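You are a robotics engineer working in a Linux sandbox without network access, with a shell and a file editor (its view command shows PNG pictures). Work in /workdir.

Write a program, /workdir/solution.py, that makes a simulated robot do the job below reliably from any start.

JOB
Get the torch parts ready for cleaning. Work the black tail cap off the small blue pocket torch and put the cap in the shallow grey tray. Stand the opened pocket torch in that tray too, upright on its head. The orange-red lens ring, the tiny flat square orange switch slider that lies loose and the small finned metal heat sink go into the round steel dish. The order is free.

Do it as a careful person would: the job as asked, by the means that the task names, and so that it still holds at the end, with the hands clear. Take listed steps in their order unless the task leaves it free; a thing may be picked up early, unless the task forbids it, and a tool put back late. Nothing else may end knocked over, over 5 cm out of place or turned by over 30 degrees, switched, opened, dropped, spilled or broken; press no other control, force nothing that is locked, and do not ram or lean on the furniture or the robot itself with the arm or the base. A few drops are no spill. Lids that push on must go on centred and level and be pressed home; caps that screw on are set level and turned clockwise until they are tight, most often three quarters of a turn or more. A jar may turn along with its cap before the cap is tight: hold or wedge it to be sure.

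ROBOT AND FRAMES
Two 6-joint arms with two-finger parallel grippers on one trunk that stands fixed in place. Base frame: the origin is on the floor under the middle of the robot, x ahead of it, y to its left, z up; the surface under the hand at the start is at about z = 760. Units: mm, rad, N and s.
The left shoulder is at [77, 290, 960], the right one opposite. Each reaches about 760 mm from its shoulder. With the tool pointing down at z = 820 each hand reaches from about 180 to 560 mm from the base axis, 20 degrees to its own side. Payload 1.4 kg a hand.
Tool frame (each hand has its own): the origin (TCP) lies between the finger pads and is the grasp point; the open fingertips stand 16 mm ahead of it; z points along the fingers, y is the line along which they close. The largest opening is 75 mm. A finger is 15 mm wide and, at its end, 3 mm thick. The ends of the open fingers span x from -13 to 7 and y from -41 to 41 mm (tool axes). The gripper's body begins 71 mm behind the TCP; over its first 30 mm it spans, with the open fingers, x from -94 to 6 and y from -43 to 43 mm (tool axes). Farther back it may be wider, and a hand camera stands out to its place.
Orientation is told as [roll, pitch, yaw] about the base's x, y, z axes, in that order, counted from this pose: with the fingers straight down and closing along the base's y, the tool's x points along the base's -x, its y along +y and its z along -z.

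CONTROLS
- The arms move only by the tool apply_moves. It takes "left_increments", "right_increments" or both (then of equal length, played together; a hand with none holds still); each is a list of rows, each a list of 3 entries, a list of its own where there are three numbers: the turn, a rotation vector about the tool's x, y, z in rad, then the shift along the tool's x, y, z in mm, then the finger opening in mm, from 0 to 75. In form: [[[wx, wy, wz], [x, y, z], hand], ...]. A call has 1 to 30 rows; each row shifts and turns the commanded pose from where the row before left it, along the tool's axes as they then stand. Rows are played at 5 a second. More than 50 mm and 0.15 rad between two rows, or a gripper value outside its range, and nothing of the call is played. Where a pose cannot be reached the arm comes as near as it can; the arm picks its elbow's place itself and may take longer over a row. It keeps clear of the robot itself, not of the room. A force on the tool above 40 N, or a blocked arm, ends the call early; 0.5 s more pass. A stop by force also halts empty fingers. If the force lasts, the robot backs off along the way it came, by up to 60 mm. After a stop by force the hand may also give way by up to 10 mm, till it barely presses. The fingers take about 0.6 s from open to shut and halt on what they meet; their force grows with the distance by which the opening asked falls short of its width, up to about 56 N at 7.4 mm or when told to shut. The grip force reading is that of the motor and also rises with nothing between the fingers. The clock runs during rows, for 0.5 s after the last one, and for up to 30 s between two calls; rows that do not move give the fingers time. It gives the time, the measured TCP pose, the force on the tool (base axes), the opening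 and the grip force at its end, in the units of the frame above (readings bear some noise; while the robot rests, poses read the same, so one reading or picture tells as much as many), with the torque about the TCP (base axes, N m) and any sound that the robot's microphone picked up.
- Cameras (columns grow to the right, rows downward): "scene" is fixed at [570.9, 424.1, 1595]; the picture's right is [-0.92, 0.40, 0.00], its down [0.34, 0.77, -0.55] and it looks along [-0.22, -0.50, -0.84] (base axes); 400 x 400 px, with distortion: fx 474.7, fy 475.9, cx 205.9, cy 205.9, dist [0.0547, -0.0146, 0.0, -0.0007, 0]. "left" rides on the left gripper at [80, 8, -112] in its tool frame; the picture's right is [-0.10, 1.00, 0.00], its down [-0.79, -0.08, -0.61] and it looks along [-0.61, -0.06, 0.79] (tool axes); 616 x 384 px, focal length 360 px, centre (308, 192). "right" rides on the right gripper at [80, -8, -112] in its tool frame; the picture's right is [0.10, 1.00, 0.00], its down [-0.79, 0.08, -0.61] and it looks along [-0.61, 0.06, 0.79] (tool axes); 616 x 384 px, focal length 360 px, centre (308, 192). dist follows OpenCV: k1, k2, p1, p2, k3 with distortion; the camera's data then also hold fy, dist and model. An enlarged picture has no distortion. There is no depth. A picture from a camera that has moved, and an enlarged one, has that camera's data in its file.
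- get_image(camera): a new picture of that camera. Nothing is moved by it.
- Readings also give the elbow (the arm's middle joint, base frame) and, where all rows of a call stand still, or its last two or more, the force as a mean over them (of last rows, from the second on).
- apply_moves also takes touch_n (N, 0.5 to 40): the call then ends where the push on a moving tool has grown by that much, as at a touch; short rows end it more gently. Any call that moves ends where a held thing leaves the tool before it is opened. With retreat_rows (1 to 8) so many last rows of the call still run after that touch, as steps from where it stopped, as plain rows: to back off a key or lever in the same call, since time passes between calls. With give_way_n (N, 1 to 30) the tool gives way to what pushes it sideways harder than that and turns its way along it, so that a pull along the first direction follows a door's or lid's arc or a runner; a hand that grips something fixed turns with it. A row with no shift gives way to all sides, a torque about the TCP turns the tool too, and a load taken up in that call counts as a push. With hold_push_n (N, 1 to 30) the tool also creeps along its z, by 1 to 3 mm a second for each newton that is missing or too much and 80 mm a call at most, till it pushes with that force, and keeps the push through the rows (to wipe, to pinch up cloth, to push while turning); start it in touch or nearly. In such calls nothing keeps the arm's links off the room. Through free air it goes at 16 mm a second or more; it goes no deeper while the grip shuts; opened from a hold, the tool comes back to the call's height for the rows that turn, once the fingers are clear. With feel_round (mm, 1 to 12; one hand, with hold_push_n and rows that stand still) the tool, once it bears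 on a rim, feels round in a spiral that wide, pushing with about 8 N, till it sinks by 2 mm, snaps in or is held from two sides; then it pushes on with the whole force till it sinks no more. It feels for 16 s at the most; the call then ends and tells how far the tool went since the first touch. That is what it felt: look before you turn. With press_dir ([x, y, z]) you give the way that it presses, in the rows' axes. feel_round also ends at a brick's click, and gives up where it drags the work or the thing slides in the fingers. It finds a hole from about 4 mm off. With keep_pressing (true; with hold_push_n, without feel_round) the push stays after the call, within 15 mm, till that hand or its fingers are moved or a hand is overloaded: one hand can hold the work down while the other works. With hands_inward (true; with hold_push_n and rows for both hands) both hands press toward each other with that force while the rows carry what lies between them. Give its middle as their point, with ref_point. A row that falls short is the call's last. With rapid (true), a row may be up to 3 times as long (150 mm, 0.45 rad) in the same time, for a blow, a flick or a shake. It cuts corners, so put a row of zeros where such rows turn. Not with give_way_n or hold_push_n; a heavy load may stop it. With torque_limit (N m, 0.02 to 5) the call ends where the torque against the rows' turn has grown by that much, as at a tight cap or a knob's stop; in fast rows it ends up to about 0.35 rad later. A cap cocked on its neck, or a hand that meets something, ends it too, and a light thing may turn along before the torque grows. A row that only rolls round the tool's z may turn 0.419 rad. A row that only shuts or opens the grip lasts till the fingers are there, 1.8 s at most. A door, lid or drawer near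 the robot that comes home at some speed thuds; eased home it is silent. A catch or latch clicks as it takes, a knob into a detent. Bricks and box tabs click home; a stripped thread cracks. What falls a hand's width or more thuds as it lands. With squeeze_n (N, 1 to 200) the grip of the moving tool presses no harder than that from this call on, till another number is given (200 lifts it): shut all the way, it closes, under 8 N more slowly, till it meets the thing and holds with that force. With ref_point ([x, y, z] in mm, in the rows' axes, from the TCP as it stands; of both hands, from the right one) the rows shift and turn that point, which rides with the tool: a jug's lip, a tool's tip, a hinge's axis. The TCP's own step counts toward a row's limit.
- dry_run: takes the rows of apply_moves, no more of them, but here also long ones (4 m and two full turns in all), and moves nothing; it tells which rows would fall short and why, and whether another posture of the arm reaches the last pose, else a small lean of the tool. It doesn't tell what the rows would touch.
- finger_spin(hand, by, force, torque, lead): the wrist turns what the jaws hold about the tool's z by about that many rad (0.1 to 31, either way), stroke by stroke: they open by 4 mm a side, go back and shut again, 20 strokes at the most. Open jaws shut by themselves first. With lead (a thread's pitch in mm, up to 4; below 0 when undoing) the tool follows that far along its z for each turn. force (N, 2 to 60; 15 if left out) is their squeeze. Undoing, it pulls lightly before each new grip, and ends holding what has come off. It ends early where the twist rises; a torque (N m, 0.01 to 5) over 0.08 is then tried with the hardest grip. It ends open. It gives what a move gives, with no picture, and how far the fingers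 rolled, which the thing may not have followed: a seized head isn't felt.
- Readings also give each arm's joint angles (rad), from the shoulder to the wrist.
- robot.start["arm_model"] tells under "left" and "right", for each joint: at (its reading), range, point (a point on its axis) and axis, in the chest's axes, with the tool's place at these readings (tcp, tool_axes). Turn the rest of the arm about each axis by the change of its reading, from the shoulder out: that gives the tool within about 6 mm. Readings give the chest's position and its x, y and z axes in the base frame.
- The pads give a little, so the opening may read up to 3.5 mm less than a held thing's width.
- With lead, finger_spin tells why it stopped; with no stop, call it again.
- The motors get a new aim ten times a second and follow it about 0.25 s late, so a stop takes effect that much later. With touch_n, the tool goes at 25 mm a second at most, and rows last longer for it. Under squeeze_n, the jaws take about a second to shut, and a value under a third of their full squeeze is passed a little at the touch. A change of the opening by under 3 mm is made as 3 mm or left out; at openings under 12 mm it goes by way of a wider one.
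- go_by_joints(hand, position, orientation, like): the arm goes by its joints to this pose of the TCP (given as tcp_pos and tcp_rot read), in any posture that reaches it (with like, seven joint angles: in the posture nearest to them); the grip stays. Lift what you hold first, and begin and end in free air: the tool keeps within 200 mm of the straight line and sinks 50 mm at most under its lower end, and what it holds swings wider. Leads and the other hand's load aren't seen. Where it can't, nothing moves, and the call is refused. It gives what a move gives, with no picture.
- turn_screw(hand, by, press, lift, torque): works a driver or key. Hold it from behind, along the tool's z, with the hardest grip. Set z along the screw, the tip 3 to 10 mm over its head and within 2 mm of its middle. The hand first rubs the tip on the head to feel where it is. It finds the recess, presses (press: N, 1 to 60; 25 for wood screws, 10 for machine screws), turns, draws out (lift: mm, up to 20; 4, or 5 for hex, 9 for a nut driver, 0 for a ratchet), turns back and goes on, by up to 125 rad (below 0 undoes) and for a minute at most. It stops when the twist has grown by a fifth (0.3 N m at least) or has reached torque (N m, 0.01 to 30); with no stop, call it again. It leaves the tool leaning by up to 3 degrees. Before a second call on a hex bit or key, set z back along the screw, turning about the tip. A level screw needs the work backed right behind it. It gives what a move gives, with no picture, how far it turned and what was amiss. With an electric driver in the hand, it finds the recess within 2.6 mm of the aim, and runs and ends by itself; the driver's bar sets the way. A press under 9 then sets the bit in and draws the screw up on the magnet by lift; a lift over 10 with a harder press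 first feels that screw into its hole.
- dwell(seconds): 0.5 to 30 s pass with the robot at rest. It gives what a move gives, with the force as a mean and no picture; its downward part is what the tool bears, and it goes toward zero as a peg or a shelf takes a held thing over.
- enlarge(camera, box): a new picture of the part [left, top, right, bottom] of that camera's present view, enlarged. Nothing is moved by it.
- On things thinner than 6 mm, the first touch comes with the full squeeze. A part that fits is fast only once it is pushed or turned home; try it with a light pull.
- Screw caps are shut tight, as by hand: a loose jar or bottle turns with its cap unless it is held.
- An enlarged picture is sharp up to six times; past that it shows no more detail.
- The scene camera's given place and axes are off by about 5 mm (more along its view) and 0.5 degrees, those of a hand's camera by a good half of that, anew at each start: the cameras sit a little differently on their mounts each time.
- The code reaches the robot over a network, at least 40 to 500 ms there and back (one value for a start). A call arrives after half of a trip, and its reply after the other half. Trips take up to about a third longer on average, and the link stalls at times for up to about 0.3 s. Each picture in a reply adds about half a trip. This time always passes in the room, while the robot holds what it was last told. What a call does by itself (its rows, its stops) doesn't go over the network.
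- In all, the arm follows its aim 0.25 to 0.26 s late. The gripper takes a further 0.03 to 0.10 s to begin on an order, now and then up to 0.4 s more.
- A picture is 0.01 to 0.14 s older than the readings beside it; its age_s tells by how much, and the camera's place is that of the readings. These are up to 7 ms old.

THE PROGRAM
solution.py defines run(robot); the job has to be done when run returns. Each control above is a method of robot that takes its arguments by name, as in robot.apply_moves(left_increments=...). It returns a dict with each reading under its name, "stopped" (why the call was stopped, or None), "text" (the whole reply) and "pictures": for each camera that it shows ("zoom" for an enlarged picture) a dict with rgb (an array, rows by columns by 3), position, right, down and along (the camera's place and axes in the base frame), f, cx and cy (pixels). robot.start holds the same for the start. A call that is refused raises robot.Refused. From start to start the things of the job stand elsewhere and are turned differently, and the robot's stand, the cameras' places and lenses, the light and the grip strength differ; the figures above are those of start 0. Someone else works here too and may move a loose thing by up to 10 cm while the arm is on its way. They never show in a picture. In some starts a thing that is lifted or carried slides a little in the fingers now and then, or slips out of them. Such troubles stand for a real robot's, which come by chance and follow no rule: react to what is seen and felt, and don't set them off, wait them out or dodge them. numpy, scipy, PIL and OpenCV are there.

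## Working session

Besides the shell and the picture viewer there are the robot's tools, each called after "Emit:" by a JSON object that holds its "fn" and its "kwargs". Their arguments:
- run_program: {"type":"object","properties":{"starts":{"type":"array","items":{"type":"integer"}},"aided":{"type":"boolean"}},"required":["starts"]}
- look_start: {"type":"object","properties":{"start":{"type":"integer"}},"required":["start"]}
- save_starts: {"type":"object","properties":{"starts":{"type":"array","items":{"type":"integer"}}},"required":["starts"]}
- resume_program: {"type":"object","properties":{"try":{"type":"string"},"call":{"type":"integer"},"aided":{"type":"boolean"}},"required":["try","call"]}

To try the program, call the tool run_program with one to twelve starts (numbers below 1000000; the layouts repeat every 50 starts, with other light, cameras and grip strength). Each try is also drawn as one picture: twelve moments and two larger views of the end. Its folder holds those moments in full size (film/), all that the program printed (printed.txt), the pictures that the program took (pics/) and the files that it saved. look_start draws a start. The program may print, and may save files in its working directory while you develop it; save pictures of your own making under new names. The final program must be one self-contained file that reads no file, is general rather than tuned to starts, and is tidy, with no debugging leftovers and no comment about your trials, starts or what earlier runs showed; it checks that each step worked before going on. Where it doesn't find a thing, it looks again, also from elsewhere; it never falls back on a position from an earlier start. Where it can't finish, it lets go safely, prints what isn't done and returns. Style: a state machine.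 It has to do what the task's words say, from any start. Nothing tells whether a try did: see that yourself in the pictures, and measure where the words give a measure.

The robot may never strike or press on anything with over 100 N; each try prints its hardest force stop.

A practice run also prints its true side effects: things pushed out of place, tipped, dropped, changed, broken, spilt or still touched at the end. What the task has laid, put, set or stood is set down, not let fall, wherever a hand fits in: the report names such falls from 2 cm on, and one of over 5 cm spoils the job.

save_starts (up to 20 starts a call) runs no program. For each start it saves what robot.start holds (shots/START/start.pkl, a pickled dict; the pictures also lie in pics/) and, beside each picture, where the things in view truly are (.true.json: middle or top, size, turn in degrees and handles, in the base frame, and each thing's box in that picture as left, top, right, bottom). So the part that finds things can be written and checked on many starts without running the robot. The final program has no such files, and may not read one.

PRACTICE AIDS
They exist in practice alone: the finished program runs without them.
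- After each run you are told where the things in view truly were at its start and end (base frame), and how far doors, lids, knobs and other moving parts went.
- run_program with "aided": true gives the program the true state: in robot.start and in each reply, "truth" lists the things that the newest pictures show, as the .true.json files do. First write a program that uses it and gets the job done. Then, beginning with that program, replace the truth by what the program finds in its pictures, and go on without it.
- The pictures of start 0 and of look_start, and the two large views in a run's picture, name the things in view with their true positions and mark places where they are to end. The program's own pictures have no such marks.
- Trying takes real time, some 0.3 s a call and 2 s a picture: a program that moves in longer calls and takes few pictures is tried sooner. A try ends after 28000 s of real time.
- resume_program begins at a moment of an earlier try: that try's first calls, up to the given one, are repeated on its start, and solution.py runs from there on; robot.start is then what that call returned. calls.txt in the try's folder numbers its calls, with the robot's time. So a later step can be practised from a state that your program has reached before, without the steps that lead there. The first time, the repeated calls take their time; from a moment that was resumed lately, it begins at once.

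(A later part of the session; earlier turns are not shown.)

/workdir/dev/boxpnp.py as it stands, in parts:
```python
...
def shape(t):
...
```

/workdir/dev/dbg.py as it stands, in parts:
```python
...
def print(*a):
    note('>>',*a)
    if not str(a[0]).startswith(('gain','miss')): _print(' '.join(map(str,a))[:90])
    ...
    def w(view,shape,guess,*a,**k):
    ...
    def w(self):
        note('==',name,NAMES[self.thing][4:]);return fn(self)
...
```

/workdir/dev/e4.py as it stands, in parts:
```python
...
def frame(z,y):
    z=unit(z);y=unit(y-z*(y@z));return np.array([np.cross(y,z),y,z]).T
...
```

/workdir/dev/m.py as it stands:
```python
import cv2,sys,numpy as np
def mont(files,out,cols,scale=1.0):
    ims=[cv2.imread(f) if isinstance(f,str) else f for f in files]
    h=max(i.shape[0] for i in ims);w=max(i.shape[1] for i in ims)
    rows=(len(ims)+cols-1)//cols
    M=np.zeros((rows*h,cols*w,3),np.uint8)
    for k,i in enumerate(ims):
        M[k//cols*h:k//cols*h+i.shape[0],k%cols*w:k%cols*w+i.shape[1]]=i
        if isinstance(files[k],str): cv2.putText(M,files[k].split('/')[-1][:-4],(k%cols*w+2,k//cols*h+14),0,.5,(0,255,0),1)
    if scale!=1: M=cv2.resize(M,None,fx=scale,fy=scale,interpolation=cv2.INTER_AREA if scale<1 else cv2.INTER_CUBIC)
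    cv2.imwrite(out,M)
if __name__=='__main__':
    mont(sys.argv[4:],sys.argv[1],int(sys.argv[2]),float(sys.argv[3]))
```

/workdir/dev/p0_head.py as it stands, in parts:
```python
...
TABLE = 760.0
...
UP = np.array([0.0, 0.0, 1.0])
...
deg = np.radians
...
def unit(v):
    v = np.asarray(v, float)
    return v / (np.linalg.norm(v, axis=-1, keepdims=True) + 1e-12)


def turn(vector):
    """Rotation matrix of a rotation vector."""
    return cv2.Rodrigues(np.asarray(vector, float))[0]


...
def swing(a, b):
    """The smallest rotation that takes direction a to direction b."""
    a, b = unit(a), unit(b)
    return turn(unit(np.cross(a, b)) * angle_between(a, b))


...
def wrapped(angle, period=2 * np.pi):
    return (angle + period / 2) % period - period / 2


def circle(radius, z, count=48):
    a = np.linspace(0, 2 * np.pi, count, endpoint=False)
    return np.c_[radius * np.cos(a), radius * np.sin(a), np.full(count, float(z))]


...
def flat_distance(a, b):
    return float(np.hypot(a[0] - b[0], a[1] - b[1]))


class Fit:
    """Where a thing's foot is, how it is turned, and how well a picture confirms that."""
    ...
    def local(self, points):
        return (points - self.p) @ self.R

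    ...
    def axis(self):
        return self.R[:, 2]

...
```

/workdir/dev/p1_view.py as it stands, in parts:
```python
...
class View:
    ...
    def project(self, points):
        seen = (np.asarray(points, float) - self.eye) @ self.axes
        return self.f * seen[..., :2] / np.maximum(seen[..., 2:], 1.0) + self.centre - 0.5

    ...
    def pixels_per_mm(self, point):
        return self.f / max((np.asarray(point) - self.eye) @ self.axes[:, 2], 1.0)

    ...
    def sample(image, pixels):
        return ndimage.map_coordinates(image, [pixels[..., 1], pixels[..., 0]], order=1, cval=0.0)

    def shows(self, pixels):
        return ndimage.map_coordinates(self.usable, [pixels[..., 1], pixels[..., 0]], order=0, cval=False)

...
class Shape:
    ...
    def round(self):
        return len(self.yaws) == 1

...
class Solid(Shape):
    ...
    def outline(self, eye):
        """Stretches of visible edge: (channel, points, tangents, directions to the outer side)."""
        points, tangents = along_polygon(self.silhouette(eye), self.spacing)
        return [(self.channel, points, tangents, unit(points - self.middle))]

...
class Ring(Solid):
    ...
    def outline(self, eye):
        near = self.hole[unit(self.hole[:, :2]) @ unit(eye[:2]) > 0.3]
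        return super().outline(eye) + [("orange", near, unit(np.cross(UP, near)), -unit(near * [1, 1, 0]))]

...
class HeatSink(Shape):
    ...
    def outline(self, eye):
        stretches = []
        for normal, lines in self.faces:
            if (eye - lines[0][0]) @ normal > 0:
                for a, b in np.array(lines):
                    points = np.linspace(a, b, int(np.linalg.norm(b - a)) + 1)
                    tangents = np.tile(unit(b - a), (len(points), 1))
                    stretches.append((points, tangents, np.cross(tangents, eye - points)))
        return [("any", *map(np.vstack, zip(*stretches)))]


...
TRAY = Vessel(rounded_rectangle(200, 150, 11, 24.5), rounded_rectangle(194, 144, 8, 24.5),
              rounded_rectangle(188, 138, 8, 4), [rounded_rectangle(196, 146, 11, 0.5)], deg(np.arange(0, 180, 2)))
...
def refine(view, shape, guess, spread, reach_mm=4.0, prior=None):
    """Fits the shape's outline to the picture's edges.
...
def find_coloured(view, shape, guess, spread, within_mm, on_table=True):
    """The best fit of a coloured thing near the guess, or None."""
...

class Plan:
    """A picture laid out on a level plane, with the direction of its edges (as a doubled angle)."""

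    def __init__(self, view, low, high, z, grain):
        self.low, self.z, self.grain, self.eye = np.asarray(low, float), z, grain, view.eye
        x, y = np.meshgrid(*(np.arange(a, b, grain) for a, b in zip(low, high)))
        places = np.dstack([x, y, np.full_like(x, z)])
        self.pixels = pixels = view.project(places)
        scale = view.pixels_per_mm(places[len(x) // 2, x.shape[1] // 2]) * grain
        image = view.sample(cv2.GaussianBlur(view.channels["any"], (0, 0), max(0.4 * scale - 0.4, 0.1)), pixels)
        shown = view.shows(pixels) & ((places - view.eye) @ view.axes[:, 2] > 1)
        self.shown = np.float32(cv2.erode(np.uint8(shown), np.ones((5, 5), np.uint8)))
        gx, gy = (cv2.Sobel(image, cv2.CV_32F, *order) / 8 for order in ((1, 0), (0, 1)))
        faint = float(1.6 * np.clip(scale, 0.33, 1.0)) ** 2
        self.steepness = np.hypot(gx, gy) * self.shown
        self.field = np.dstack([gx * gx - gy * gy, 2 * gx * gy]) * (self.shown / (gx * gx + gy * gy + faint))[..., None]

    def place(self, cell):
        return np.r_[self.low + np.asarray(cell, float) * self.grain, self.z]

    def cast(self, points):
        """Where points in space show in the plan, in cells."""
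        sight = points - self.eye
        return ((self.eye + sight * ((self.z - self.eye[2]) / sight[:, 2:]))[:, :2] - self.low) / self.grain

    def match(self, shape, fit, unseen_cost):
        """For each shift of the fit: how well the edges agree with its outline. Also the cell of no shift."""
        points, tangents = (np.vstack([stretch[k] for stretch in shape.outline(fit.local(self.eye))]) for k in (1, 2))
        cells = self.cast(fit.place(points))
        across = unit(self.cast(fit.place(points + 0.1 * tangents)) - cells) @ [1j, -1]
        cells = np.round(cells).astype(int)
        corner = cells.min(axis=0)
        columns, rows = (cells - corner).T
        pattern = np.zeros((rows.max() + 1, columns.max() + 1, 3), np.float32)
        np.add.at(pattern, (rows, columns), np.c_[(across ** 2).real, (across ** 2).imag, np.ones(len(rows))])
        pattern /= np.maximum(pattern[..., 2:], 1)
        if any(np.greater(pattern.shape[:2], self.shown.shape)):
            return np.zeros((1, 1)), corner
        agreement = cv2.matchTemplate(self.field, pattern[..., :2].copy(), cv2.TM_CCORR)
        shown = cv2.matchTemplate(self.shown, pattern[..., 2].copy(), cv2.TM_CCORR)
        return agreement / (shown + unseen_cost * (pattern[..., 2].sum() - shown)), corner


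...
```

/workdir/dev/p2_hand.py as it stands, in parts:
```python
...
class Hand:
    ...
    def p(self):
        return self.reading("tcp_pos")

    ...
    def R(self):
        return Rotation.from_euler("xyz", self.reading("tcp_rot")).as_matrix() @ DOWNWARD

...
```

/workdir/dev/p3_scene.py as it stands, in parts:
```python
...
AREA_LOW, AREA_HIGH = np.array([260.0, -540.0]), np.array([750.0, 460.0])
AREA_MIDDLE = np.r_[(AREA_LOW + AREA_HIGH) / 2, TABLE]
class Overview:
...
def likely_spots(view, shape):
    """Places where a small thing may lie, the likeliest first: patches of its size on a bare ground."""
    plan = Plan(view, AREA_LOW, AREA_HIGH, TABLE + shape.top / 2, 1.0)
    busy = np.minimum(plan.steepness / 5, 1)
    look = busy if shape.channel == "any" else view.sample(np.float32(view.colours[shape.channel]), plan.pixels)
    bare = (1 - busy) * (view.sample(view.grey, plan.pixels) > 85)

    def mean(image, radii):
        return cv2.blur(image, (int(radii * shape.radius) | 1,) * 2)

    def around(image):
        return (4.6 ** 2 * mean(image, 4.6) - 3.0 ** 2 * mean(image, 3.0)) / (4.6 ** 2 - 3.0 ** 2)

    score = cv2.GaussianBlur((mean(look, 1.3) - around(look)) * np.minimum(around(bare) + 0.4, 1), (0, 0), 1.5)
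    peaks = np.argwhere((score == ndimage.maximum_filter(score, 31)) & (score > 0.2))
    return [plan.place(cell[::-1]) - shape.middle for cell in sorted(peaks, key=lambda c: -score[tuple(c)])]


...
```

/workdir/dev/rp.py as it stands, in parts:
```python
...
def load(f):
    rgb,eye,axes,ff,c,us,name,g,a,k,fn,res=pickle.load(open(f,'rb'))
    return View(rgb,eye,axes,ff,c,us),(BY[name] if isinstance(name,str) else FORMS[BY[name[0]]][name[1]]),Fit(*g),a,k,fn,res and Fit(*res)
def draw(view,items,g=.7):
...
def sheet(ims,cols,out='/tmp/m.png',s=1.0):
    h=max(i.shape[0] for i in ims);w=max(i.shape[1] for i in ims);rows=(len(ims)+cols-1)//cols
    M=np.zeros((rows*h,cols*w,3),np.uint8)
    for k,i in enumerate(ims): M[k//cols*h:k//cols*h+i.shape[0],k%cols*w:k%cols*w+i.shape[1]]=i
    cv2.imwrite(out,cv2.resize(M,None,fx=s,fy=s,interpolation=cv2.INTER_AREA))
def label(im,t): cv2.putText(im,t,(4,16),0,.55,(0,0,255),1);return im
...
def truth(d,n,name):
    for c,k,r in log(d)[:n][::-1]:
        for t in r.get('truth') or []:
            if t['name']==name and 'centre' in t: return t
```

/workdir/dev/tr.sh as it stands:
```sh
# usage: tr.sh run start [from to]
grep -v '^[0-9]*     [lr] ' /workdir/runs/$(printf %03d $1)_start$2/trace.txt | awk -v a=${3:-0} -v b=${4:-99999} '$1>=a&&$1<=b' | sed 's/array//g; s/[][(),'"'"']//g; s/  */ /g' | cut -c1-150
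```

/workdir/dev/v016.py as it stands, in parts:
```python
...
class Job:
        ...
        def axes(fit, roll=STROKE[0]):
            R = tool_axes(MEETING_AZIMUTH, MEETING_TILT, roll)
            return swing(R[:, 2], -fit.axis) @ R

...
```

```bash
cd /workdir/dev; sh tr.sh 18 15 | grep -B6 -A1 '>> put' | head -70; sh tr.sh 18 18 | grep -E '==|>>|capmatch| way' | head -90
```

```text
195 see sink 562. 269.2 755.7 d 1.2 0.3 0. 0. 0. 0 0.54
195 >> miss 0.8 0.3 -0. -4.254990966676814 -0.17188733853925348
197 == put heat sink
197 way left 626.6 115.9 766.5 az -18 0 lean 35 op 28 gap 9 None
200 see dish 612.7 128.6 746.2 d -6.3 10.2 -13.8 0. 0. 0 0.62
203 see dish None
203 >> put: the steel dish is not where it was
203 == recover heat sink
--
213 see cap 515. -260. 759.6 d 0. 0. -0.4 -0. -0. 25 0.85
214 see slider 625.1 129.2 759.9 d -0.9 -1.8 -0.1 -0. 0. 80 0.67
214 == put heat sink
214 way left 626.6 115.9 766.5 az -18 0 lean 35 op 28 gap 9 None
216 see dish 612.5 129. 745.6 d -6.5 10.6 -14.4 0. 0. 0 0.62
219 see dish None
219 >> put: the steel dish is not where it was
219 == recover heat sink
--
229 see cap 515. -260. 759.6 d 0. 0. -0.4 -0. -0. 35 0.86
230 see slider 625.1 129.2 759.9 d -0.9 -1.8 -0.1 -0. 0. 80 0.66
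230 == put heat sink
230 way left 626.6 115.9 766.5 az -18 0 lean 35 op 28 gap 9 None
232 see dish 612.1 128.5 745.9 d -6.9 10.1 -14.1 0. 0. 0 0.6
234 see dish None
234 >> put: the steel dish is not where it was
234 == recover heat sink
--
244 see cap 515. -260. 759.6 d 0. 0. -0.4 -0. -0. 37 0.85
245 see slider 625.1 129.2 759.9 d -0.9 -1.8 -0.1 -0. 0. 80 0.67
245 == put heat sink
245 way left 626.6 115.9 766.5 az -18 0 lean 35 op 28 gap 9 None
247 see dish 612.2 128.7 745.6 d -6.8 10.3 -14.4 0. 0. 0 0.61
250 see dish None
250 >> put: the steel dish is not where it was
250 == recover heat sink
--
260 see cap 515. -260. 759.6 d 0. 0. -0.4 -0. -0. 33 0.84
261 see slider 625.1 129.2 759.9 d -0.9 -1.8 -0.1 -0. 0. 81 0.66
261 == put heat sink
261 way left 626.6 115.9 766.5 az -18 0 lean 35 op 28 gap 9 None
263 see dish 612.1 128.9 745.8 d -6.9 10.5 -14.2 0. 0. 0 0.61
265 see dish None
265 >> put: the steel dish is not where it was
265 == recover heat sink
--
275 see cap 515. -260. 759.6 d 0. 0. -0.4 -0. -0. 35 0.86
276 see slider 625.1 129.2 759.9 d -0.9 -1.8 -0.1 -0. 0. 80 0.67
276 == put heat sink
276 way left 626.6 115.9 766.5 az -18 0 lean 35 op 28 gap 9 None
278 see dish 612. 128.8 745.6 d -7. 10.4 -14.4 0. 0. 0 0.59
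280 see dish None
280 >> put: the steel dish is not where it was
280 == recover heat sink
0 == prepare pocket torch
2 == survey pocket torch
11 capmatch 0.81
18 == take pocket torch
18 way right 571.1 -125.3 759.7 az 19 0 lean 30 op 75 gap 89 24 0
29 == hand_over pocket torch
30 >> hand_over: the right arm was stopped: stopped in row 3 right hand: the held thing left the tool; the commanded pose is now the measured one
30 == recover pocket torch
32 == survey pocket torch
40 capmatch 0.88
57 capmatch 0.88
63 == take pocket torch
63 way right 657.7 -199.5 759.8 az -23 -33 lean 45 op 61 gap 15 26 -15
79 == lay_aside pocket torch
79 way right 450. 30. 760. az 10 -30 lean 45 op 49 gap 17 None
87 >> miss down 7.1 6.5 -7.5 56.1 9.9 -6.2
89 == survey pocket torch
98 capmatch 0.82
106 == take pocket torch
106 way left 426.7 44.6 759.8 az 7 42 lean 0 op 50 gap -3 35 0
115 >> miss -4.9 1.2 0. 1.7000319999893918 -0.20805617322497685
123 >> miss 1.6 0.7 0. 1.9001999995832648 0.2037156671891491
125 >> take: the left arm was stopped: stopped in row 4 left hand: the held thing left the tool; the commanded pose is now the measured one
125 == recover pocket torch
127 == survey pocket torch
136 capmatch 0.83
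144 == take switch slider
144 way left 421.1 -15.3 759.9 az -26 16 lean 15 op 34 gap 14 9 0
154 >> miss -0.6 3.3 -0. 3.746201228479322 -0.4695966084855307
156 == put switch slider
156 way left 557.1 161.9 766.5 az -16 0 lean 25 op 17 gap 12 None
166 >> miss down -0.3 1.3 0.3 -8.9 2.2 56.6
172 == survey switch slider
180 capmatch 0.83
190 == take heat sink
190 way left 485.4 287.6 760. az -52 -50 lean 15 op 45 gap 35 20 0
200 >> miss -1. 1.2 -0. -0.15099547189913665 -0.21531988608930433
202 == put heat sink
202 way left 541.7 166.1 766.5 az -16 0 lean 20 op 28 gap 11 None
211 >> miss down 2.9 -0.5 -0.2 5. -1.3 -57.1
217 == survey heat sink
225 capmatch 0.82
236 == take lens ring
236 way left 349.8 125.9 759.9 az -35 -4 lean 15 op 75 gap 41 50 0
245 >> miss -0.6 1. 0. 1.5465680030995372 0.036215056539135954
247 == put lens ring
247 way left 549.4 164. 766.5 az -16 0 lean 20 op 59 gap 3 None
256 >> miss down 3.8 -2.4 11.8 -5.1 1.6 57. 
262 == survey lens ring
270 capmatch 0.82
281 == take pocket torch
281 way left 418.4 45.2 759.8 az 7 42 lean 0 op 60 gap 29 35 0
291 >> miss -4.3 1.2 0. 1.5206399396694223 0.00444786104009549
298 >> miss -2.3 -0.4 0. 1.6558485946070505 -0.07135974860140529
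300 == face_cap pocket torch
305 == twist_cap pocket torch
312 == pull_cap pocket torch
313 >> gain 1.5 24.3
316 == twist_cap pocket torch
323 == pull_cap pocket torch
324 >> gain 1.8 24.0
327 == twist_cap pocket torch
332 == pull_cap pocket torch
333 >> gain 15.7 24.0
335 == put tail cap
335 way right 377.3 -348. 764. az -9 0 lean 10 op 44 gap 16 None
344 >> miss down -0.2 1.4 5.4 -9.4 1.6 56.5
347 == take_barrel opened pocket torch
347 way right 416.7 -267.2 764. az 5 0 lean 30 op 60 gap 35 None
360 == put opened pocket torch
360 way right 416.7 -267.2 764. az 5 0 lean 30 op 58 gap 34 None
371 >> miss down 5. -1.2 7.2 -0.9 -0.6 57.3
374 == survey opened pocket torch
383 capmatch 0.25
395 == finish opened pocket torch
```

```bash
cd /workdir; python3 dev/m.py /tmp/m.png 2 1.0 runs/018_start19/dbg/181_sink.jpg runs/018_start19/dbg/183_sink.jpg runs/018_start19/dbg/189_sink.jpg runs/018_start15/dbg/200_dish.jpg runs/018_start15/dbg/203_dish.jpg runs/018_start15/dbg/219_dish.jpg
```

```text
(no output)
```

View /tmp/m.png

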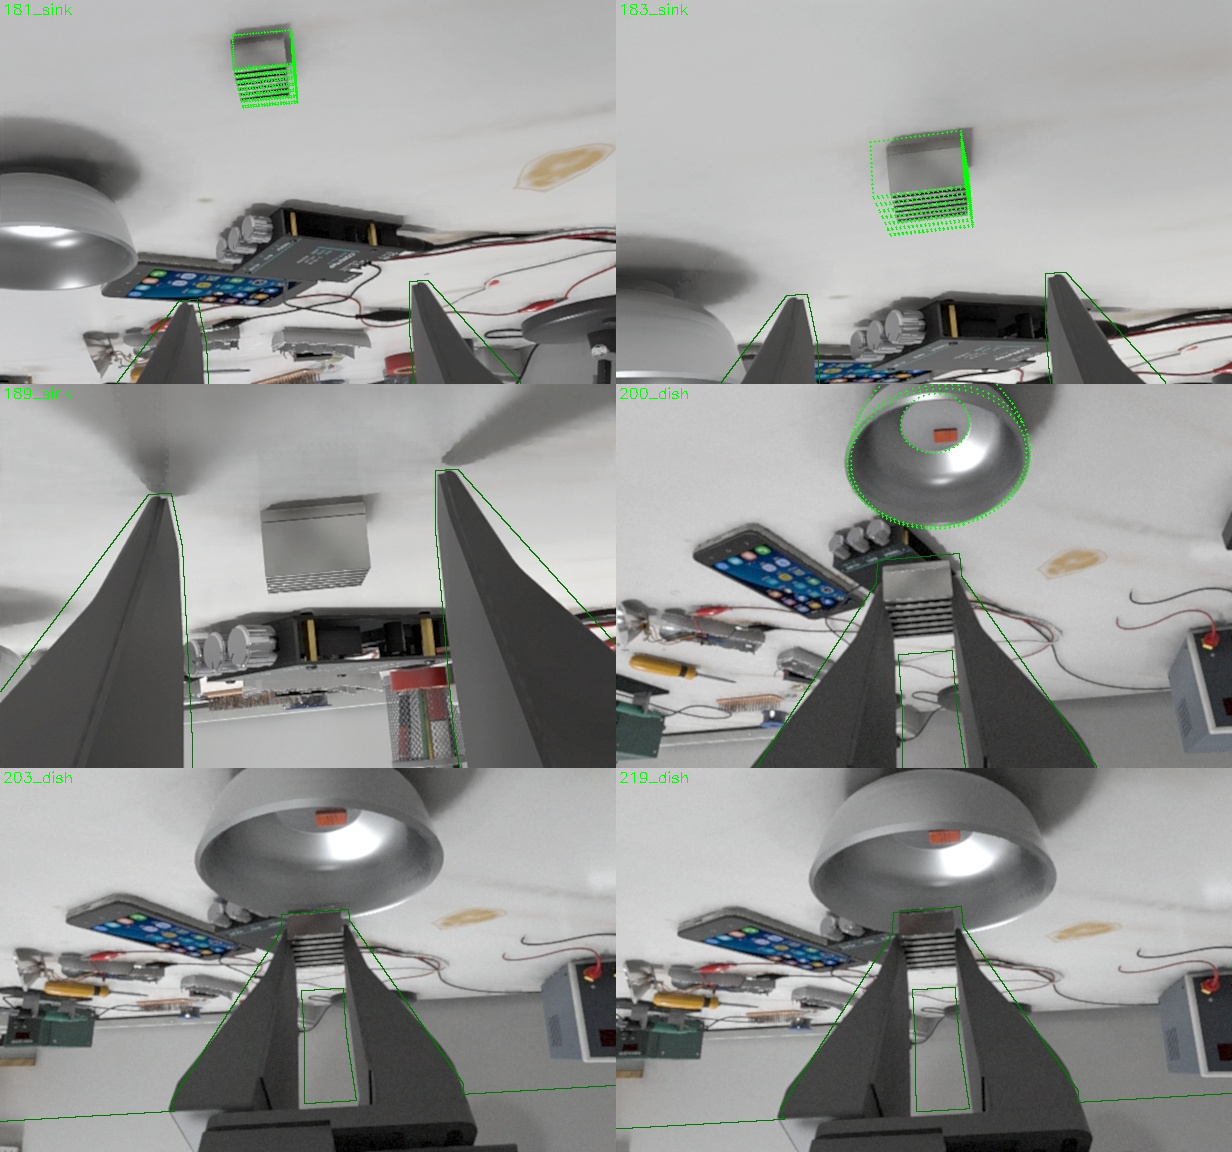

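```bash
cd /workdir/dev; mkdir -p old18; cp p[0-5]_*.py old18/; python3 - <<'E'
s=open('p1_view.py').read()
a=s.index('class Plan:')
new='''class Plan:
    """A picture laid out on a frame's xy plane, with the direction of its edges (as a doubled angle)."""

    def __init__(self, view, frame, half, grain):
        self.frame, self.low, self.grain, self.eye = frame, -np.broadcast_to(half, 2), grain, view.eye
        x, y = np.meshgrid(*(np.arange(low, -low, grain) for low in self.low))
        places = frame.place(np.dstack([x, y, np.zeros_like(x)]))
        self.pixels = pixels = view.project(places)
        scale = view.pixels_per_mm(frame.p) * grain
        image = view.sample(cv2.GaussianBlur(view.channels["any"], (0, 0), max(0.4 * scale - 0.4, 0.1)), pixels)
        shown = view.shows(pixels) & ((places - view.eye) @ view.axes[:, 2] > 1)
        self.shown = np.float32(cv2.erode(np.uint8(shown), np.ones((5, 5), np.uint8)))
        gx, gy = (cv2.Sobel(image, cv2.CV_32F, *order) / 8 for order in ((1, 0), (0, 1)))
        faint = float(1.6 * np.clip(scale, 0.33, 1.0)) ** 2
        self.steepness = np.hypot(gx, gy) * self.shown
        self.field = np.dstack([gx * gx - gy * gy, 2 * gx * gy]) * (self.shown / (gx * gx + gy * gy + faint))[..., None]

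    def place(self, cell):
        return self.frame.place(np.r_[self.low + np.asarray(cell, float) * self.grain, 0])

    def cast(self, points):
        """Where points in space show in the plan, in cells."""
        eye = self.frame.local(self.eye)
        sight = self.frame.local(points) - eye
        return ((eye - sight * eye[2] / sight[:, 2:])[:, :2] - self.low) / self.grain

    def match(self, shape, fit, within_mm, unseen_cost):
        """The shift in the plane at which the edges agree best with the fit's outline, and how well they do."""
        points, tangents = (np.vstack([stretch[k] for stretch in shape.outline(fit.local(self.eye))]) for k in (1, 2))
        cells = self.cast(fit.place(points))
        across = unit(self.cast(fit.place(points + 0.1 * tangents)) - cells) @ [1j, -1]
        cells = np.round(cells).astype(int)
        corner = cells.min(axis=0)
        if any(np.ptp(cells, axis=0) >= self.shown.shape[::-1]):
            return np.zeros(3), 0.0
        columns, rows = (cells - corner).T
        pattern = np.zeros((rows.max() + 1, columns.max() + 1, 3), np.float32)
        np.add.at(pattern, (rows, columns), np.c_[(across ** 2).real, (across ** 2).imag, np.ones(len(rows))])
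        pattern /= np.maximum(pattern[..., 2:], 1)
        shown = cv2.matchTemplate(self.shown, pattern[..., 2].copy(), cv2.TM_CCORR)
        score = cv2.matchTemplate(self.field, pattern[..., :2].copy(), cv2.TM_CCORR)
        score /= shown + unseen_cost * (pattern[..., 2].sum() - shown)
        near_x, near_y = (np.abs(np.arange(count) - zero) * self.grain <= reach
                          for count, zero, reach in zip(score.shape[::-1], corner, np.broadcast_to(within_mm, 2)))
        _, top, _, cell = cv2.minMaxLoc(score, np.uint8(np.outer(near_y, near_x)))
        return self.frame.R[:, :2] @ (cell - corner) * self.grain, top


def find_outlined(view, shape, guess, within_mm, yaws, unseen_cost):
    """The best match of a thing's edges on the table near the guess; its support tells how good that is."""
    plan = Plan(view, Fit(guess.p + UP * shape.top), within_mm + shape.radius + 25, shape.grain)
    fits = []
    for yaw in yaws:
        shift, score = plan.match(shape, Fit(guess.p, turn(UP * yaw)), within_mm, unseen_cost)
        fits.append(Fit(guess.p + shift, turn(UP * yaw), score))
    return best_fit(fits)


def find_by_size(view, shape, guess, within_mm, yaws):
    """Matches of a thing's edges near the line of sight to the guess, one for each of several distances."""
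    sight = guess.place(shape.middle) - view.eye
    plan = Plan(view, Fit(view.eye + sight, swing(UP, -sight)), within_mm + 1.3 * shape.radius + 5, shape.grain)
    fits = []
    for share in np.geomspace(1 / 1.16, 1.16, 11):
        turned = [Fit(guess.p + sight * (share - 1), turn(UP * yaw)) for yaw in yaws]
        matches = [plan.match(shape, fit, within_mm, 0.1) for fit in turned]
        fits.append(best_fit(Fit(fit.p + shift * share, fit.R, score) for fit, (shift, score) in zip(turned, matches)))
        yaws = yaws if fits[-1].support < 0.5 else sorted(yaws, key=lambda y: abs(wrapped(y - fits[-1].yaw)))[:3]
    return fits


def locate(view, shape, guess, within_mm, height_doubt, known=False):
    """A thing that rests on a level surface near the guess, or None.

    Of a known thing the yaw is about right already, and a small part in view is enough.
    """
    guess = Fit(guess.p, turn(UP * guess.yaw))
    spread = [30, 30, height_doubt, 0.008 * height_doubt, 0.008 * height_doubt, 0.5]
    if shape.channel != "any":
        return find_coloured(view, shape, guess, spread, np.linalg.norm(within_mm))
    yaws = [guess.yaw] if shape.round else guess.yaw + np.arange(-4, 5) * shape.yaws[1]
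    if not known:
        fit = find_outlined(view, shape, guess, within_mm, shape.yaws, 0.4)
        if flat_distance(fit.p, guess.p) > 30:
            fit = find_outlined(view, shape, fit, 45, shape.yaws, 0.4)
    elif shape is TRAY:
        fit = best_fit(find_outlined(view, shape, Fit(guess.p + UP * z), within_mm, yaws, 0.1)
                       for z in height_doubt * np.linspace(-3, 3, 5))
    else:
        fits = []
        for seed in sorted(find_by_size(view, shape, guess, within_mm, yaws), key=lambda seed: -seed.support)[:3]:
            finer, prior = seed, Fit(np.r_[seed.p[:2], guess.p[2]], seed.R)
            for reach in (shape.radius / 8, shape.radius / 25):
                finer = refine(view, shape, finer, np.add(spread, [0, 0, 0.5, 0.04, 0.04, 0]), reach, prior)
            fits.append(Fit(finer.p, finer.R, (seed.support + 2 * finer.support) / 3))
        fit = best_fit(fits)
    return fit if fit.support > 0.44 else None
'''
open('p1_view.py','w').write(s[:a]+new)
s=open('p0_head.py').read()
s=s.rstrip('\n')+'''


def best_fit(fits):
    return max(fits, key=lambda fit: fit.support)

'''
open('p0_head.py','w').write(s)
s=open('p3_scene.py').read()
s=s.replace("Plan(view, AREA_LOW, AREA_HIGH, TABLE + shape.top / 2, 1.0)","Plan(view, Fit(AREA_MIDDLE + shape.middle), (AREA_HIGH - AREA_LOW) / 2, 1.0)")
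open('p3_scene.py','w').write(s)
E
ls ../runs/01[6-8]*/dbg/*_sink.pkl | wc -l; ls ../runs/01[6-8]*/dbg/*_dish.pkl | wc -l
cat > t9.py <<'E'
from rp import *
import time
ims=[]
for f in sys.argv[1:]:
    v,sh,g,a,k,fn,res=load(f)
    if not k.get('known') and not (len(a)>2 and a[2]): continue
    t=time.time();fit=locate(v,sh,g,*a,**k)
    print(f[-30:],a,None if fit is None else (fit.p,np.degrees(fit.axis[:2]),round(np.degrees(fit.yaw)),round(float(fit.support),2)),'old',res and res.p,'%.1fs'%(time.time()-t))
    ims.append(label(draw(v,[(sh,fit)]),f[-30:]))
sheet(ims,2)
E
python3 t9.py ../runs/018_start19/dbg/{181,183,189}_sink.pkl ../runs/018_start15/dbg/{200,203,219}_dish.pkl 2>&1 || bash -c 'python3 t9.py ../runs/018_start19/dbg/{181,183,189}_sink.pkl ../runs/018_start15/dbg/{200,203,219}_dish.pkl'
```

```text
478
136
s/018_start19/dbg/181_sink.pkl (50, 6.0) (array([644.65, 169.69, 744.38]), array([ 6.36, -4.46]), 134, 0.91) old [633.5 185.7 760. ] 0.7s
s/018_start19/dbg/183_sink.pkl (20, 6.0) (array([652.63, 168.58, 744.89]), array([ 4.74, -3.32]), 136, 0.8) old [632.3 187.8 760. ] 0.7s
s/018_start19/dbg/189_sink.pkl (15, 0.5) (array([683.69, 172.47, 749.05]), array([ 5.81, -9.92]), 136, 0.63) old None 0.4s
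s/018_start15/dbg/200_dish.pkl (50, 6.0) (array([612.51, 128.65, 746.46]), array([ 4.72, -2.26]), 1, 0.64) old [612.75 128.59 746.21] 0.1s
s/018_start15/dbg/203_dish.pkl (20, 6.0) None old None 0.1s
s/018_start15/dbg/219_dish.pkl (20, 6.0) (array([620.39, 128.87, 749.26]), array([ 3.57, -3.22]), -24, 0.44) old None 0.1s
```

View /tmp/m.png

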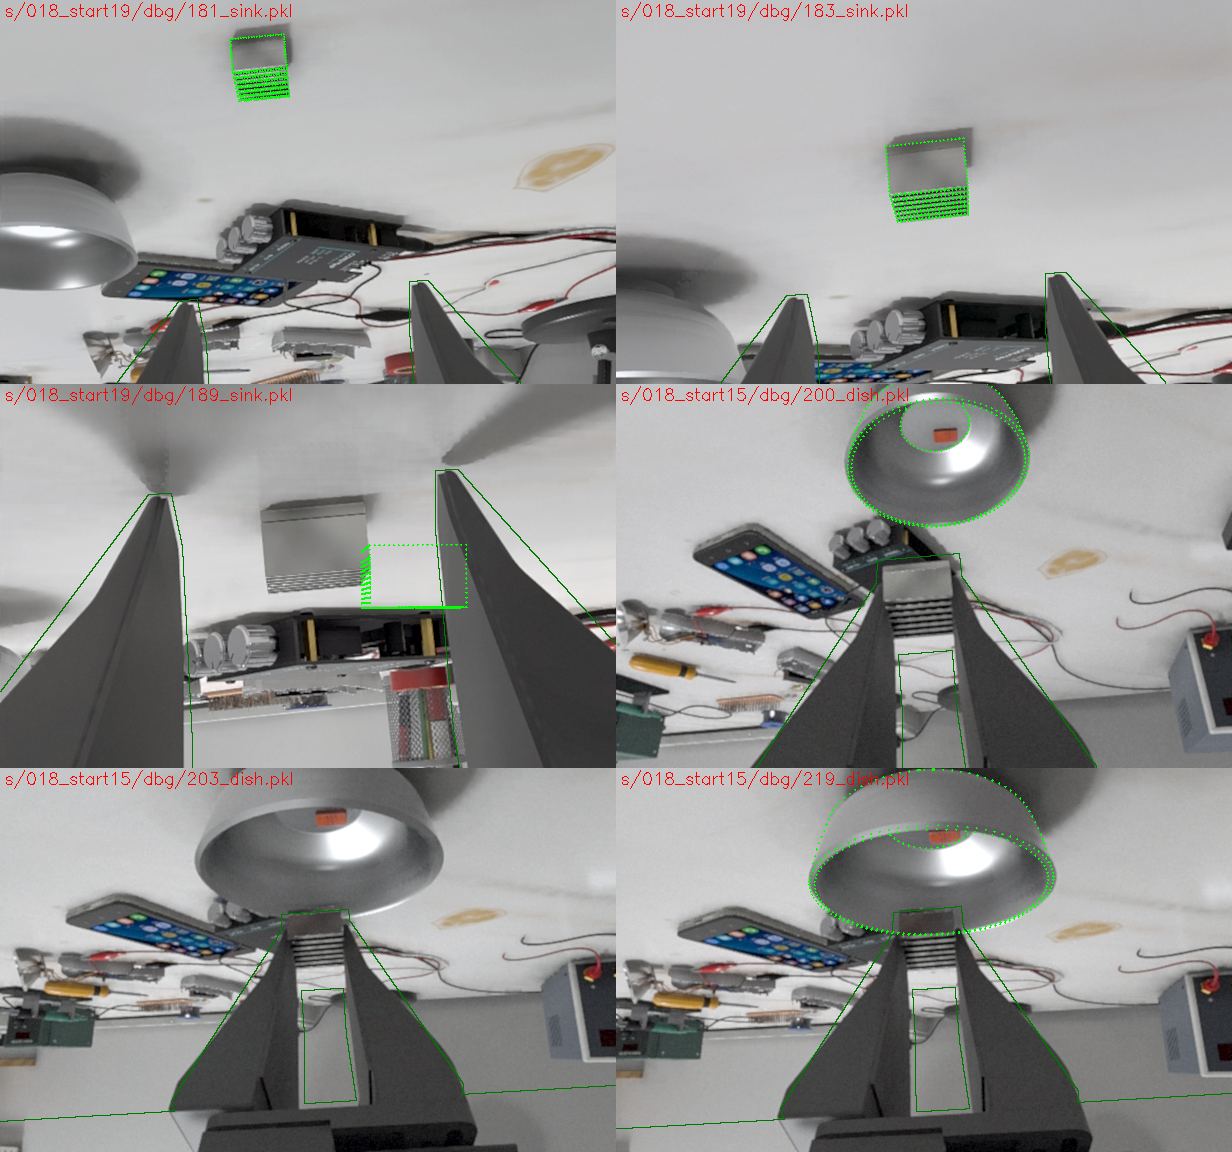

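```bash
cd /workdir/dev; python3 - <<'E'
s=open('p1_view.py').read()
old=s[s.index("        for normal, lines in self.faces:\n"):s.index('        return [("any", *map(np.vstack')]
new='''        for normal, lines in self.faces:
            facing = unit(eye - lines[0][0]) @ normal
            for a, b in np.array(lines) if facing > 0.06 else ():
                points = np.linspace(a, b, int(np.linalg.norm(b - a) * min(1.5 * facing, 1)) + 2)
                tangents = np.tile(unit(b - a), (len(points), 1))
                stretches.append((points, tangents, np.cross(tangents, eye - points)))
'''
s=s.replace(old,new)
a=s.index('def find_outlined(')
new='''def find_outlined(view, shape, guess, within_mm, yaws, unseen_cost):
    """The best match of a thing's edges on the table near the guess; its support tells how good that is."""
    plan = Plan(view, Fit(guess.p + UP * shape.top), within_mm + shape.radius + 25, shape.grain)
    fits = []
    for yaw in yaws:
        shift, score = plan.match(shape, Fit(guess.p, turn(UP * yaw)), within_mm, unseen_cost)
        fits.append(Fit(guess.p + shift, turn(UP * yaw), score))
    return best_fit(fits)


def find_by_size(view, shape, guess, within_mm, spread):
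    """The best match of a thing's edges near the line of sight to the guess, at the distance that its size tells."""
    sight = guess.place(shape.middle) - view.eye
    plan = Plan(view, Fit(view.eye + sight, swing(UP, -sight)), within_mm + 1.3 * shape.radius + 5, shape.grain)
    seeds, fits = [], []
    for share, yaw in product(np.geomspace(1 / 1.16, 1.16, 9), [0] if shape.round else deg(np.arange(-12, 13, 6))):
        fit = Fit(guess.p + sight * (share - 1), guess.R @ turn(UP * yaw))
        shift, score = plan.match(shape, fit, within_mm, 0.1)
        seeds.append(Fit(fit.p + shift * share, fit.R, score))
    for seed in sorted(seeds, key=lambda candidate: -candidate.support)[:4]:
        fit, prior = seed, Fit(np.r_[seed.p[:2], guess.p[2]], seed.R)
        for reach in (shape.radius / 8, shape.radius / 25):
            fit = refine(view, shape, fit, spread, reach, prior)
        fits.append(Fit(fit.p, fit.R, (fit.support + plan.match(shape, fit, shape.grain, 0.1)[1]) / 2))
    return best_fit(fits)


def locate(view, shape, guess, within_mm, height_doubt, known=False):
    """A thing that rests on a level surface near the guess, or None.

    Of a known thing the yaw is about right already, and a small part in view is enough.
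    """
    if shape.channel != "any":
        spread = [30, 30, height_doubt, 0.008 * height_doubt, 0.008 * height_doubt, 0.5]
        return find_coloured(view, shape, Fit(guess.p, turn(UP * guess.yaw)), spread, np.linalg.norm(within_mm))
    if not known:
        fit = find_outlined(view, shape, guess, within_mm, shape.yaws, 0.4)
        if flat_distance(fit.p, guess.p) > 30:
            fit = find_outlined(view, shape, fit, 45, shape.yaws, 0.4)
    elif shape is TRAY:
        fit = best_fit(find_outlined(view, shape, Fit(guess.p + UP * z), within_mm,
                                     guess.yaw + deg(np.arange(-10, 11, 2)), 0.1)
                       for z in height_doubt * np.linspace(-3, 3, 5))
    else:
        fit = find_by_size(view, shape, guess, within_mm, [30, 30, 0.5 + 1.5 * height_doubt, 0.06, 0.06, 0.2])
    return fit if fit.support > 0.44 else None
'''
open('p1_view.py','w').write(s[:a]+new)
E
cat > t10.py <<'E'
from rp import *
kind=sys.argv[1];rows=[]
for f in sorted(glob.glob(f'/workdir/runs/01[6-8]*/dbg/*_{kind}.pkl')):
    v,sh,g,a,k,fn,res=load(f)
    if not k.get('known'): continue
    fit=find_by_size(v,sh,g,a[0],[30,30,.5+1.5*a[1],.06,.06,.2])
    e=np.degrees(np.arcsin(unit(v.eye-fit.p)[2]))
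    rows.append((fit.support,f,a,fit,res,e))
rows.sort(key=lambda r:r[0]);print(len(rows),np.percentile([r[0] for r in rows],[5,25,50,75]))
for s,f,a,fit,res,e in rows[:22]: print('%.2f'%s,f[14:-4],a,'el %.0f'%e,np.degrees(fit.axis[:2]),res and fit.p-res.p)
print('far from old')
for s,f,a,fit,res,e in sorted([r for r in rows if r[4]],key=lambda r:-flat_distance(r[3].p,r[4].p))[:16]: print('%.2f'%s,f[14:-4],a,'el %.0f'%e,np.degrees(fit.axis[:2]),fit.p-res.p)
d=np.array([r[3].p-r[4].p for r in rows if r[4] and r[2][1]<1])
if len(d): print('on table',len(d),d.mean(0),d.std(0),np.abs(d).max(0))
sheet([label(draw(load(r[1])[0],[(sh,r[3])]),r[1][14:-4]+' %.2f'%r[0]) for r in rows[:18]],3,f'/tmp/{kind}.png',0.7)
E
python3 t10.py sink > /tmp/a.txt & python3 t10.py dish > /tmp/b.txt; wait; cat /tmp/a.txt /tmp/b.txt
```

```text
70 [0.45 0.69 0.74 0.76]
0.01 016_start8/dbg/193_sink (20, 6.0) el 49 [0. 0.] None
0.41 018_start19/dbg/285_sink (15, 0.5) el 16 [-1.23 -2.21] None
0.43 018_start19/dbg/214_sink (15, 0.5) el 16 [-1.25 -1.44] None
0.45 018_start19/dbg/336_sink (15, 0.5) el 16 [3.78 2.07] None
0.46 018_start19/dbg/365_sink (15, 0.5) el 16 [4.02 1.86] None
0.52 018_start19/dbg/189_sink (15, 0.5) el 14 [ 1.35 -6.45] None
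0.59 016_start5/dbg/187_sink (45, 6.0) el 47 [0.12 2.12] [  8.55  -6.57 -10.35]
0.62 016_start4/dbg/186_sink (20, 6.0) el 47 [-2.01  0.89] [ 7.3  -4.47 -7.86]
0.62 016_start8/dbg/230_sink (15, 0.5) el 45 [6.77 1.07] [-0.58 -0.46 -1.32]
0.63 016_start8/dbg/225_sink (20, 6.0) el 51 [ 5.72 -0.59] [ 16.5    2.49 -16.86]
0.64 017_start16/dbg/170_sink (15, 0.5) el 43 [0.89 2.41] [ 0.56 -1.75 -1.1 ]
0.66 018_start17/dbg/177_sink (15, 0.5) el 35 [1.73 0.41] [ 3.4  -0.49 -1.71]
0.66 017_start20/dbg/194_sink (15, 0.5) el 43 [-1.87  1.88] [ 2.6  -0.   -2.62]
0.67 016_start8/dbg/237_sink (15, 0.5) el 44 [6.13 0.39] [-0.43 -1.01 -1.62]
0.67 016_start6/dbg/169_sink (20, 6.0) el 50 [ 4.52 -5.13] [ 0.8  -1.53 -3.46]
0.67 017_start16/dbg/163_sink (45, 6.0) el 56 [6.91 0.36] [-0.06 -2.84 -3.52]
0.68 017_start14/dbg/185_sink (20, 6.0) el 49 [ 4.97 -2.03] [ 14.88  -4.47 -17.08]
0.69 016_start1/dbg/172_sink (20, 6.0) el 42 [ 3.45 -0.14] [ 15.69  -2.51 -14.77]
0.69 018_start15/dbg/181_sink (50, 6.0) el 59 [ 8.24 -0.03] [ 13.86   1.65 -24.43]
0.69 016_start5/dbg/189_sink (20, 6.0) el 41 [-0.13  5.88] [  8.79  -6.8  -10.02]
0.70 018_start15/dbg/195_sink (15, 0.5) el 43 [9.43 1.2 ] [-4.52 -0.45  0.55]
0.71 018_start17/dbg/170_sink (50, 6.0) el 49 [-0.22 -0.24] [-0.16  0.14 -1.41]
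far from old
0.84 018_start19/dbg/357_sink (50, 6.0) el 36 [ 3.81 -2.69] [ 32.93 -39.21 -36.23]
0.85 018_start19/dbg/206_sink (50, 6.0) el 37 [ 4.08 -1.26] [ 32.53 -39.03 -37.11]
0.85 018_start19/dbg/328_sink (50, 6.0) el 38 [ 4.08 -1.67] [ 31.14 -38.23 -36.75]
0.84 018_start19/dbg/181_sink (50, 6.0) el 37 [ 3.55 -2.02] [ 31.97 -37.32 -36.41]
0.84 018_start19/dbg/277_sink (50, 6.0) el 38 [ 3.98 -1.69] [ 31.36 -37.09 -36.5 ]
0.85 018_start19/dbg/306_sink (50, 6.0) el 37 [ 4.63 -3.45] [ 29.28 -35.52 -33.46]
0.74 018_start19/dbg/330_sink (20, 6.0) el 27 [ 5.31 -3.41] [ 20.5  -20.48 -14.84]
0.72 018_start19/dbg/208_sink (20, 6.0) el 27 [ 5.78 -3.51] [ 19.81 -20.56 -14.87]
0.75 018_start19/dbg/359_sink (20, 6.0) el 28 [ 5.09 -3.52] [ 20.04 -19.91 -15.22]
0.74 018_start19/dbg/279_sink (20, 6.0) el 28 [ 5.25 -3.24] [ 20.16 -19.77 -15.05]
0.77 018_start19/dbg/183_sink (20, 6.0) el 28 [ 5.14 -3.65] [ 19.45 -19.68 -14.79]
0.72 017_start12/dbg/195_sink (20, 6.0) el 43 [5.64 0.67] [ 15.82  -8.28 -16.76]
0.63 016_start8/dbg/225_sink (20, 6.0) el 51 [ 5.72 -0.59] [ 16.5    2.49 -16.86]
0.76 017_start11/dbg/173_sink (45, 6.0) el 56 [4.69 1.61] [ 16.34  -2.25 -24.19]
0.69 016_start1/dbg/172_sink (20, 6.0) el 42 [ 3.45 -0.14] [ 15.69  -2.51 -14.77]
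0.80 016_start1/dbg/170_sink (45, 6.0) el 45 [ 2.59 -0.99] [ 15.86  -0.84 -16.11]
on table 21 [ 1.08 -0.88 -1.55] [3.21 0.72 1.46] [8.89 2.49 5.31]
136 [0.57 0.65 0.68 0.72]
0.39 016_start4/dbg/270_dish (45, 6.0) el 53 [-5.44  3.01] [ 5.41  2.82 -6.  ]
0.44 016_start4/dbg/246_dish (45, 6.0) el 53 [-5.63  3.37] [ 6.49 -3.75 -9.7 ]
0.53 016_start7/dbg/257_dish (45, 6.0) el 61 [1.31 4.24] [  2.37  -4.89 -18.02]
0.56 018_start15/dbg/280_dish (20, 6.0) el 43 [ 4.28 -2.8 ] None
0.57 017_start11/dbg/148_dish (20, 6.0) el 38 [0.35 3.63] [ 0.64  0.11 -0.35]
0.57 018_start15/dbg/203_dish (20, 6.0) el 42 [ 4.53 -3.33] None
0.57 016_start1/dbg/247_dish (20, 6.0) el 36 [-3.26 -0.1 ] None
0.57 017_start14/dbg/262_dish (20, 6.0) el 40 [ 0.43 -0.35] [-0.08  0.07  0.07]
0.58 018_start15/dbg/250_dish (20, 6.0) el 43 [ 4.45 -2.97] None
0.58 018_start15/dbg/295_dish (20, 6.0) el 44 [ 4.3  -2.87] [ 6.12 -2.17 -3.18]
0.58 017_start16/dbg/221_dish (20, 6.0) el 44 [ 0.66 -0.92] [-1.06  0.75  1.13]
0.58 017_start11/dbg/237_dish (20, 6.0) el 37 [0.61 2.95] [-0.06 -0.02  0.04]
0.59 018_start15/dbg/265_dish (20, 6.0) el 42 [ 4.36 -3.25] None
0.60 016_start1/dbg/244_dish (45, 6.0) el 42 [-5.06  1.06] [ 4.66  2.51 22.63]
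0.60 018_start15/dbg/219_dish (20, 6.0) el 41 [ 3.58 -3.24] None
0.60 018_start15/dbg/234_dish (20, 6.0) el 43 [ 4.2  -2.73] None
0.61 017_start11/dbg/191_dish (20, 6.0) el 40 [0.32 3.72] [ 2.41 -0.26 -0.75]
0.61 018_start15/dbg/153_dish (20, 6.0) el 44 [ 4.07 -2.71] [ 1.75 -0.83 -0.73]
0.63 017_start14/dbg/157_dish (20, 6.0) el 43 [1.27 0.83] [ 2.42 -0.79 -1.15]
0.63 017_start14/dbg/197_dish (20, 6.0) el 42 [1.06 0.8 ] [ 1.97 -0.48 -1.21]
0.63 017_start16/dbg/177_dish (20, 6.0) el 45 [ 0.61 -0.18] [ 0.12 -0.07 -0.12]
0.63 018_start17/dbg/233_dish (20, 6.0) el 48 [-1.15  1.42] [ 0.06  0.01 -0.04]
far from old
0.66 016_start1/dbg/268_dish (45, 6.0) el 43 [-0.18  0.63] [-10.03   2.73   8.46]
0.44 016_start4/dbg/246_dish (45, 6.0) el 53 [-5.63  3.37] [ 6.49 -3.75 -9.7 ]
0.58 018_start15/dbg/295_dish (20, 6.0) el 44 [ 4.3  -2.87] [ 6.12 -2.17 -3.18]
0.39 016_start4/dbg/270_dish (45, 6.0) el 53 [-5.44  3.01] [ 5.41  2.82 -6.  ]
0.53 016_start7/dbg/257_dish (45, 6.0) el 61 [1.31 4.24] [  2.37  -4.89 -18.02]
0.60 016_start1/dbg/244_dish (45, 6.0) el 42 [-5.06  1.06] [ 4.66  2.51 22.63]
0.69 017_start19/dbg/160_dish (45, 6.0) el 46 [ 3.77 -1.49] [ 3.38 -1.95 -1.05]
0.68 016_start4/dbg/272_dish (20, 6.0) el 43 [-1.18  3.32] [-2.54 -2.73  3.02]
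0.71 016_start6/dbg/140_dish (20, 6.0) el 53 [-1.93  0.21] [-3.43  0.6   2.9 ]
0.67 016_start7/dbg/260_dish (20, 6.0) el 48 [ 1.92 -1.42] [-2.82  1.75  4.13]
0.69 016_start8/dbg/167_dish (20, 6.0) el 52 [-4.38  0.51] [-3.17  0.68  2.93]
0.72 016_start10/dbg/135_dish (45, 6.0) el 51 [-2.21 -0.22] [-2.43  1.32  3.58]
0.63 017_start14/dbg/157_dish (20, 6.0) el 43 [1.27 0.83] [ 2.42 -0.79 -1.15]
0.61 017_start11/dbg/191_dish (20, 6.0) el 40 [0.32 3.72] [ 2.41 -0.26 -0.75]
0.71 016_start7/dbg/165_dish (20, 6.0) el 52 [1.18 1.46] [ 2.09  0.05 -1.57]
0.63 017_start14/dbg/197_dish (20, 6.0) el 42 [1.06 0.8 ] [ 1.97 -0.48 -1.21]
```

```bash
cd /workdir/dev; cat > t.py <<'E'
from rp import *
for d in sorted(glob.glob('/workdir/runs/01[678]_*')):
    t=truth(d,15,'used heat sink');u=truth(d,15,'steel dish');w=truth(d,15,'switch cap')
    print(d[-11:],t and t.get('size'),u and u.get('size'),w and w.get('size'),end=' | ')
print()
ims=[]
for f in ['018_start19/dbg/181','018_start19/dbg/183','018_start15/dbg/181','018_start15/dbg/195','017_start12/dbg/195','018_start17/dbg/177']:
    v,sh,g,a,k,fn,res=load('/workdir/runs/'+f+'_sink.pkl')
    fit=find_by_size(v,sh,g,a[0],[30,30,.5+1.5*a[1],.06,.06,.2])
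    c=v.project(fit.place(sh.middle));r=19*v.pixels_per_mm(fit.p);Z=200/r
    M=np.array([[Z,0,200-Z*c[0]],[0,Z,200-Z*c[1]]]);im=cv2.warpAffine((255*np.clip(v.rgb[:,:,::-1]/230,0,1)**.7).astype(np.uint8),M,(400,400),flags=cv2.INTER_CUBIC)
    for ch,P,T,O in sh.outline(fit.local(v.eye)):
        for u in v.project(fit.place(P)): cv2.circle(im,tuple(np.int32((M@np.r_[u,1])*8).tolist()),6,(0,255,0),-1,shift=3)
    ims.append(label(im,f+' d%.0f'%np.linalg.norm(v.eye-fit.p)))
sheet(ims,3)
E
python3 t.py
```

```text
/016_start1 [22.0, 20.0, 13.0] [100.0, 98.0, 41.0] [14.0, 9.0, 3.0] | 016_start10 [22.0, 20.0, 13.0] [100.0, 98.0, 41.0] [14.0, 9.0, 3.0] | /016_start4 [22.0, 20.0, 13.0] [100.0, 98.0, 41.0] [14.0, 9.0, 3.0] | /016_start5 [22.0, 20.0, 13.0] [100.0, 98.0, 41.0] [14.0, 9.0, 3.0] | /016_start6 [22.0, 20.0, 13.0] [100.0, 98.0, 41.0] [14.0, 9.0, 3.0] | /016_start7 [22.0, 20.0, 13.0] [100.0, 98.0, 41.0] [14.0, 9.0, 3.0] | /016_start8 [22.0, 20.0, 13.0] [100.0, 98.0, 41.0] [14.0, 9.0, 3.0] | /016_start9 [22.0, 20.0, 13.0] [100.0, 98.0, 41.0] [14.0, 9.0, 3.0] | 017_start11 [22.0, 20.0, 13.0] [100.0, 98.0, 41.0] [14.0, 9.0, 3.0] | 017_start12 [22.0, 20.0, 13.0] [100.0, 98.0, 41.0] [14.0, 9.0, 3.0] | 017_start13 [22.0, 20.0, 13.0] [100.0, 98.0, 41.0] [14.0, 9.0, 3.0] | 017_start14 [22.0, 20.0, 13.0] [100.0, 98.0, 41.0] [14.0, 9.0, 3.0] | 017_start15 [22.0, 20.0, 13.0] [100.0, 98.0, 41.0] [14.0, 9.0, 3.0] | 017_start16 [22.0, 20.0, 13.0] [100.0, 98.0, 41.0] [14.0, 9.0, 3.0] | 017_start17 [22.0, 20.0, 13.0] [100.0, 98.0, 41.0] [14.0, 9.0, 3.0] | 017_start18 [22.0, 20.0, 13.0] [100.0, 98.0, 41.0] [14.0, 9.0, 3.0] | 017_start19 [22.0, 20.0, 13.0] [100.0, 98.0, 41.0] [14.0, 9.0, 3.0] | 017_start20 [22.0, 20.0, 13.0] [100.0, 98.0, 41.0] [14.0, 9.0, 3.0] | 018_start15 [22.0, 20.0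, 13.0] [100.0, 98.0, 41.0] [14.0, 9.0, 3.0] | 018_start17 [22.0, 20.0, 13.0] [100.0, 98.0, 41.0] [14.0, 9.0, 3.0] | 018_start18 [22.0, 20.0, 13.0] [100.0, 98.0, 41.0] [14.0, 9.0, 3.0] | 018_start19 [22.0, 20.0, 13.0] [100.0, 98.0, 41.0] [14.0, 9.0, 3.0] | 
```

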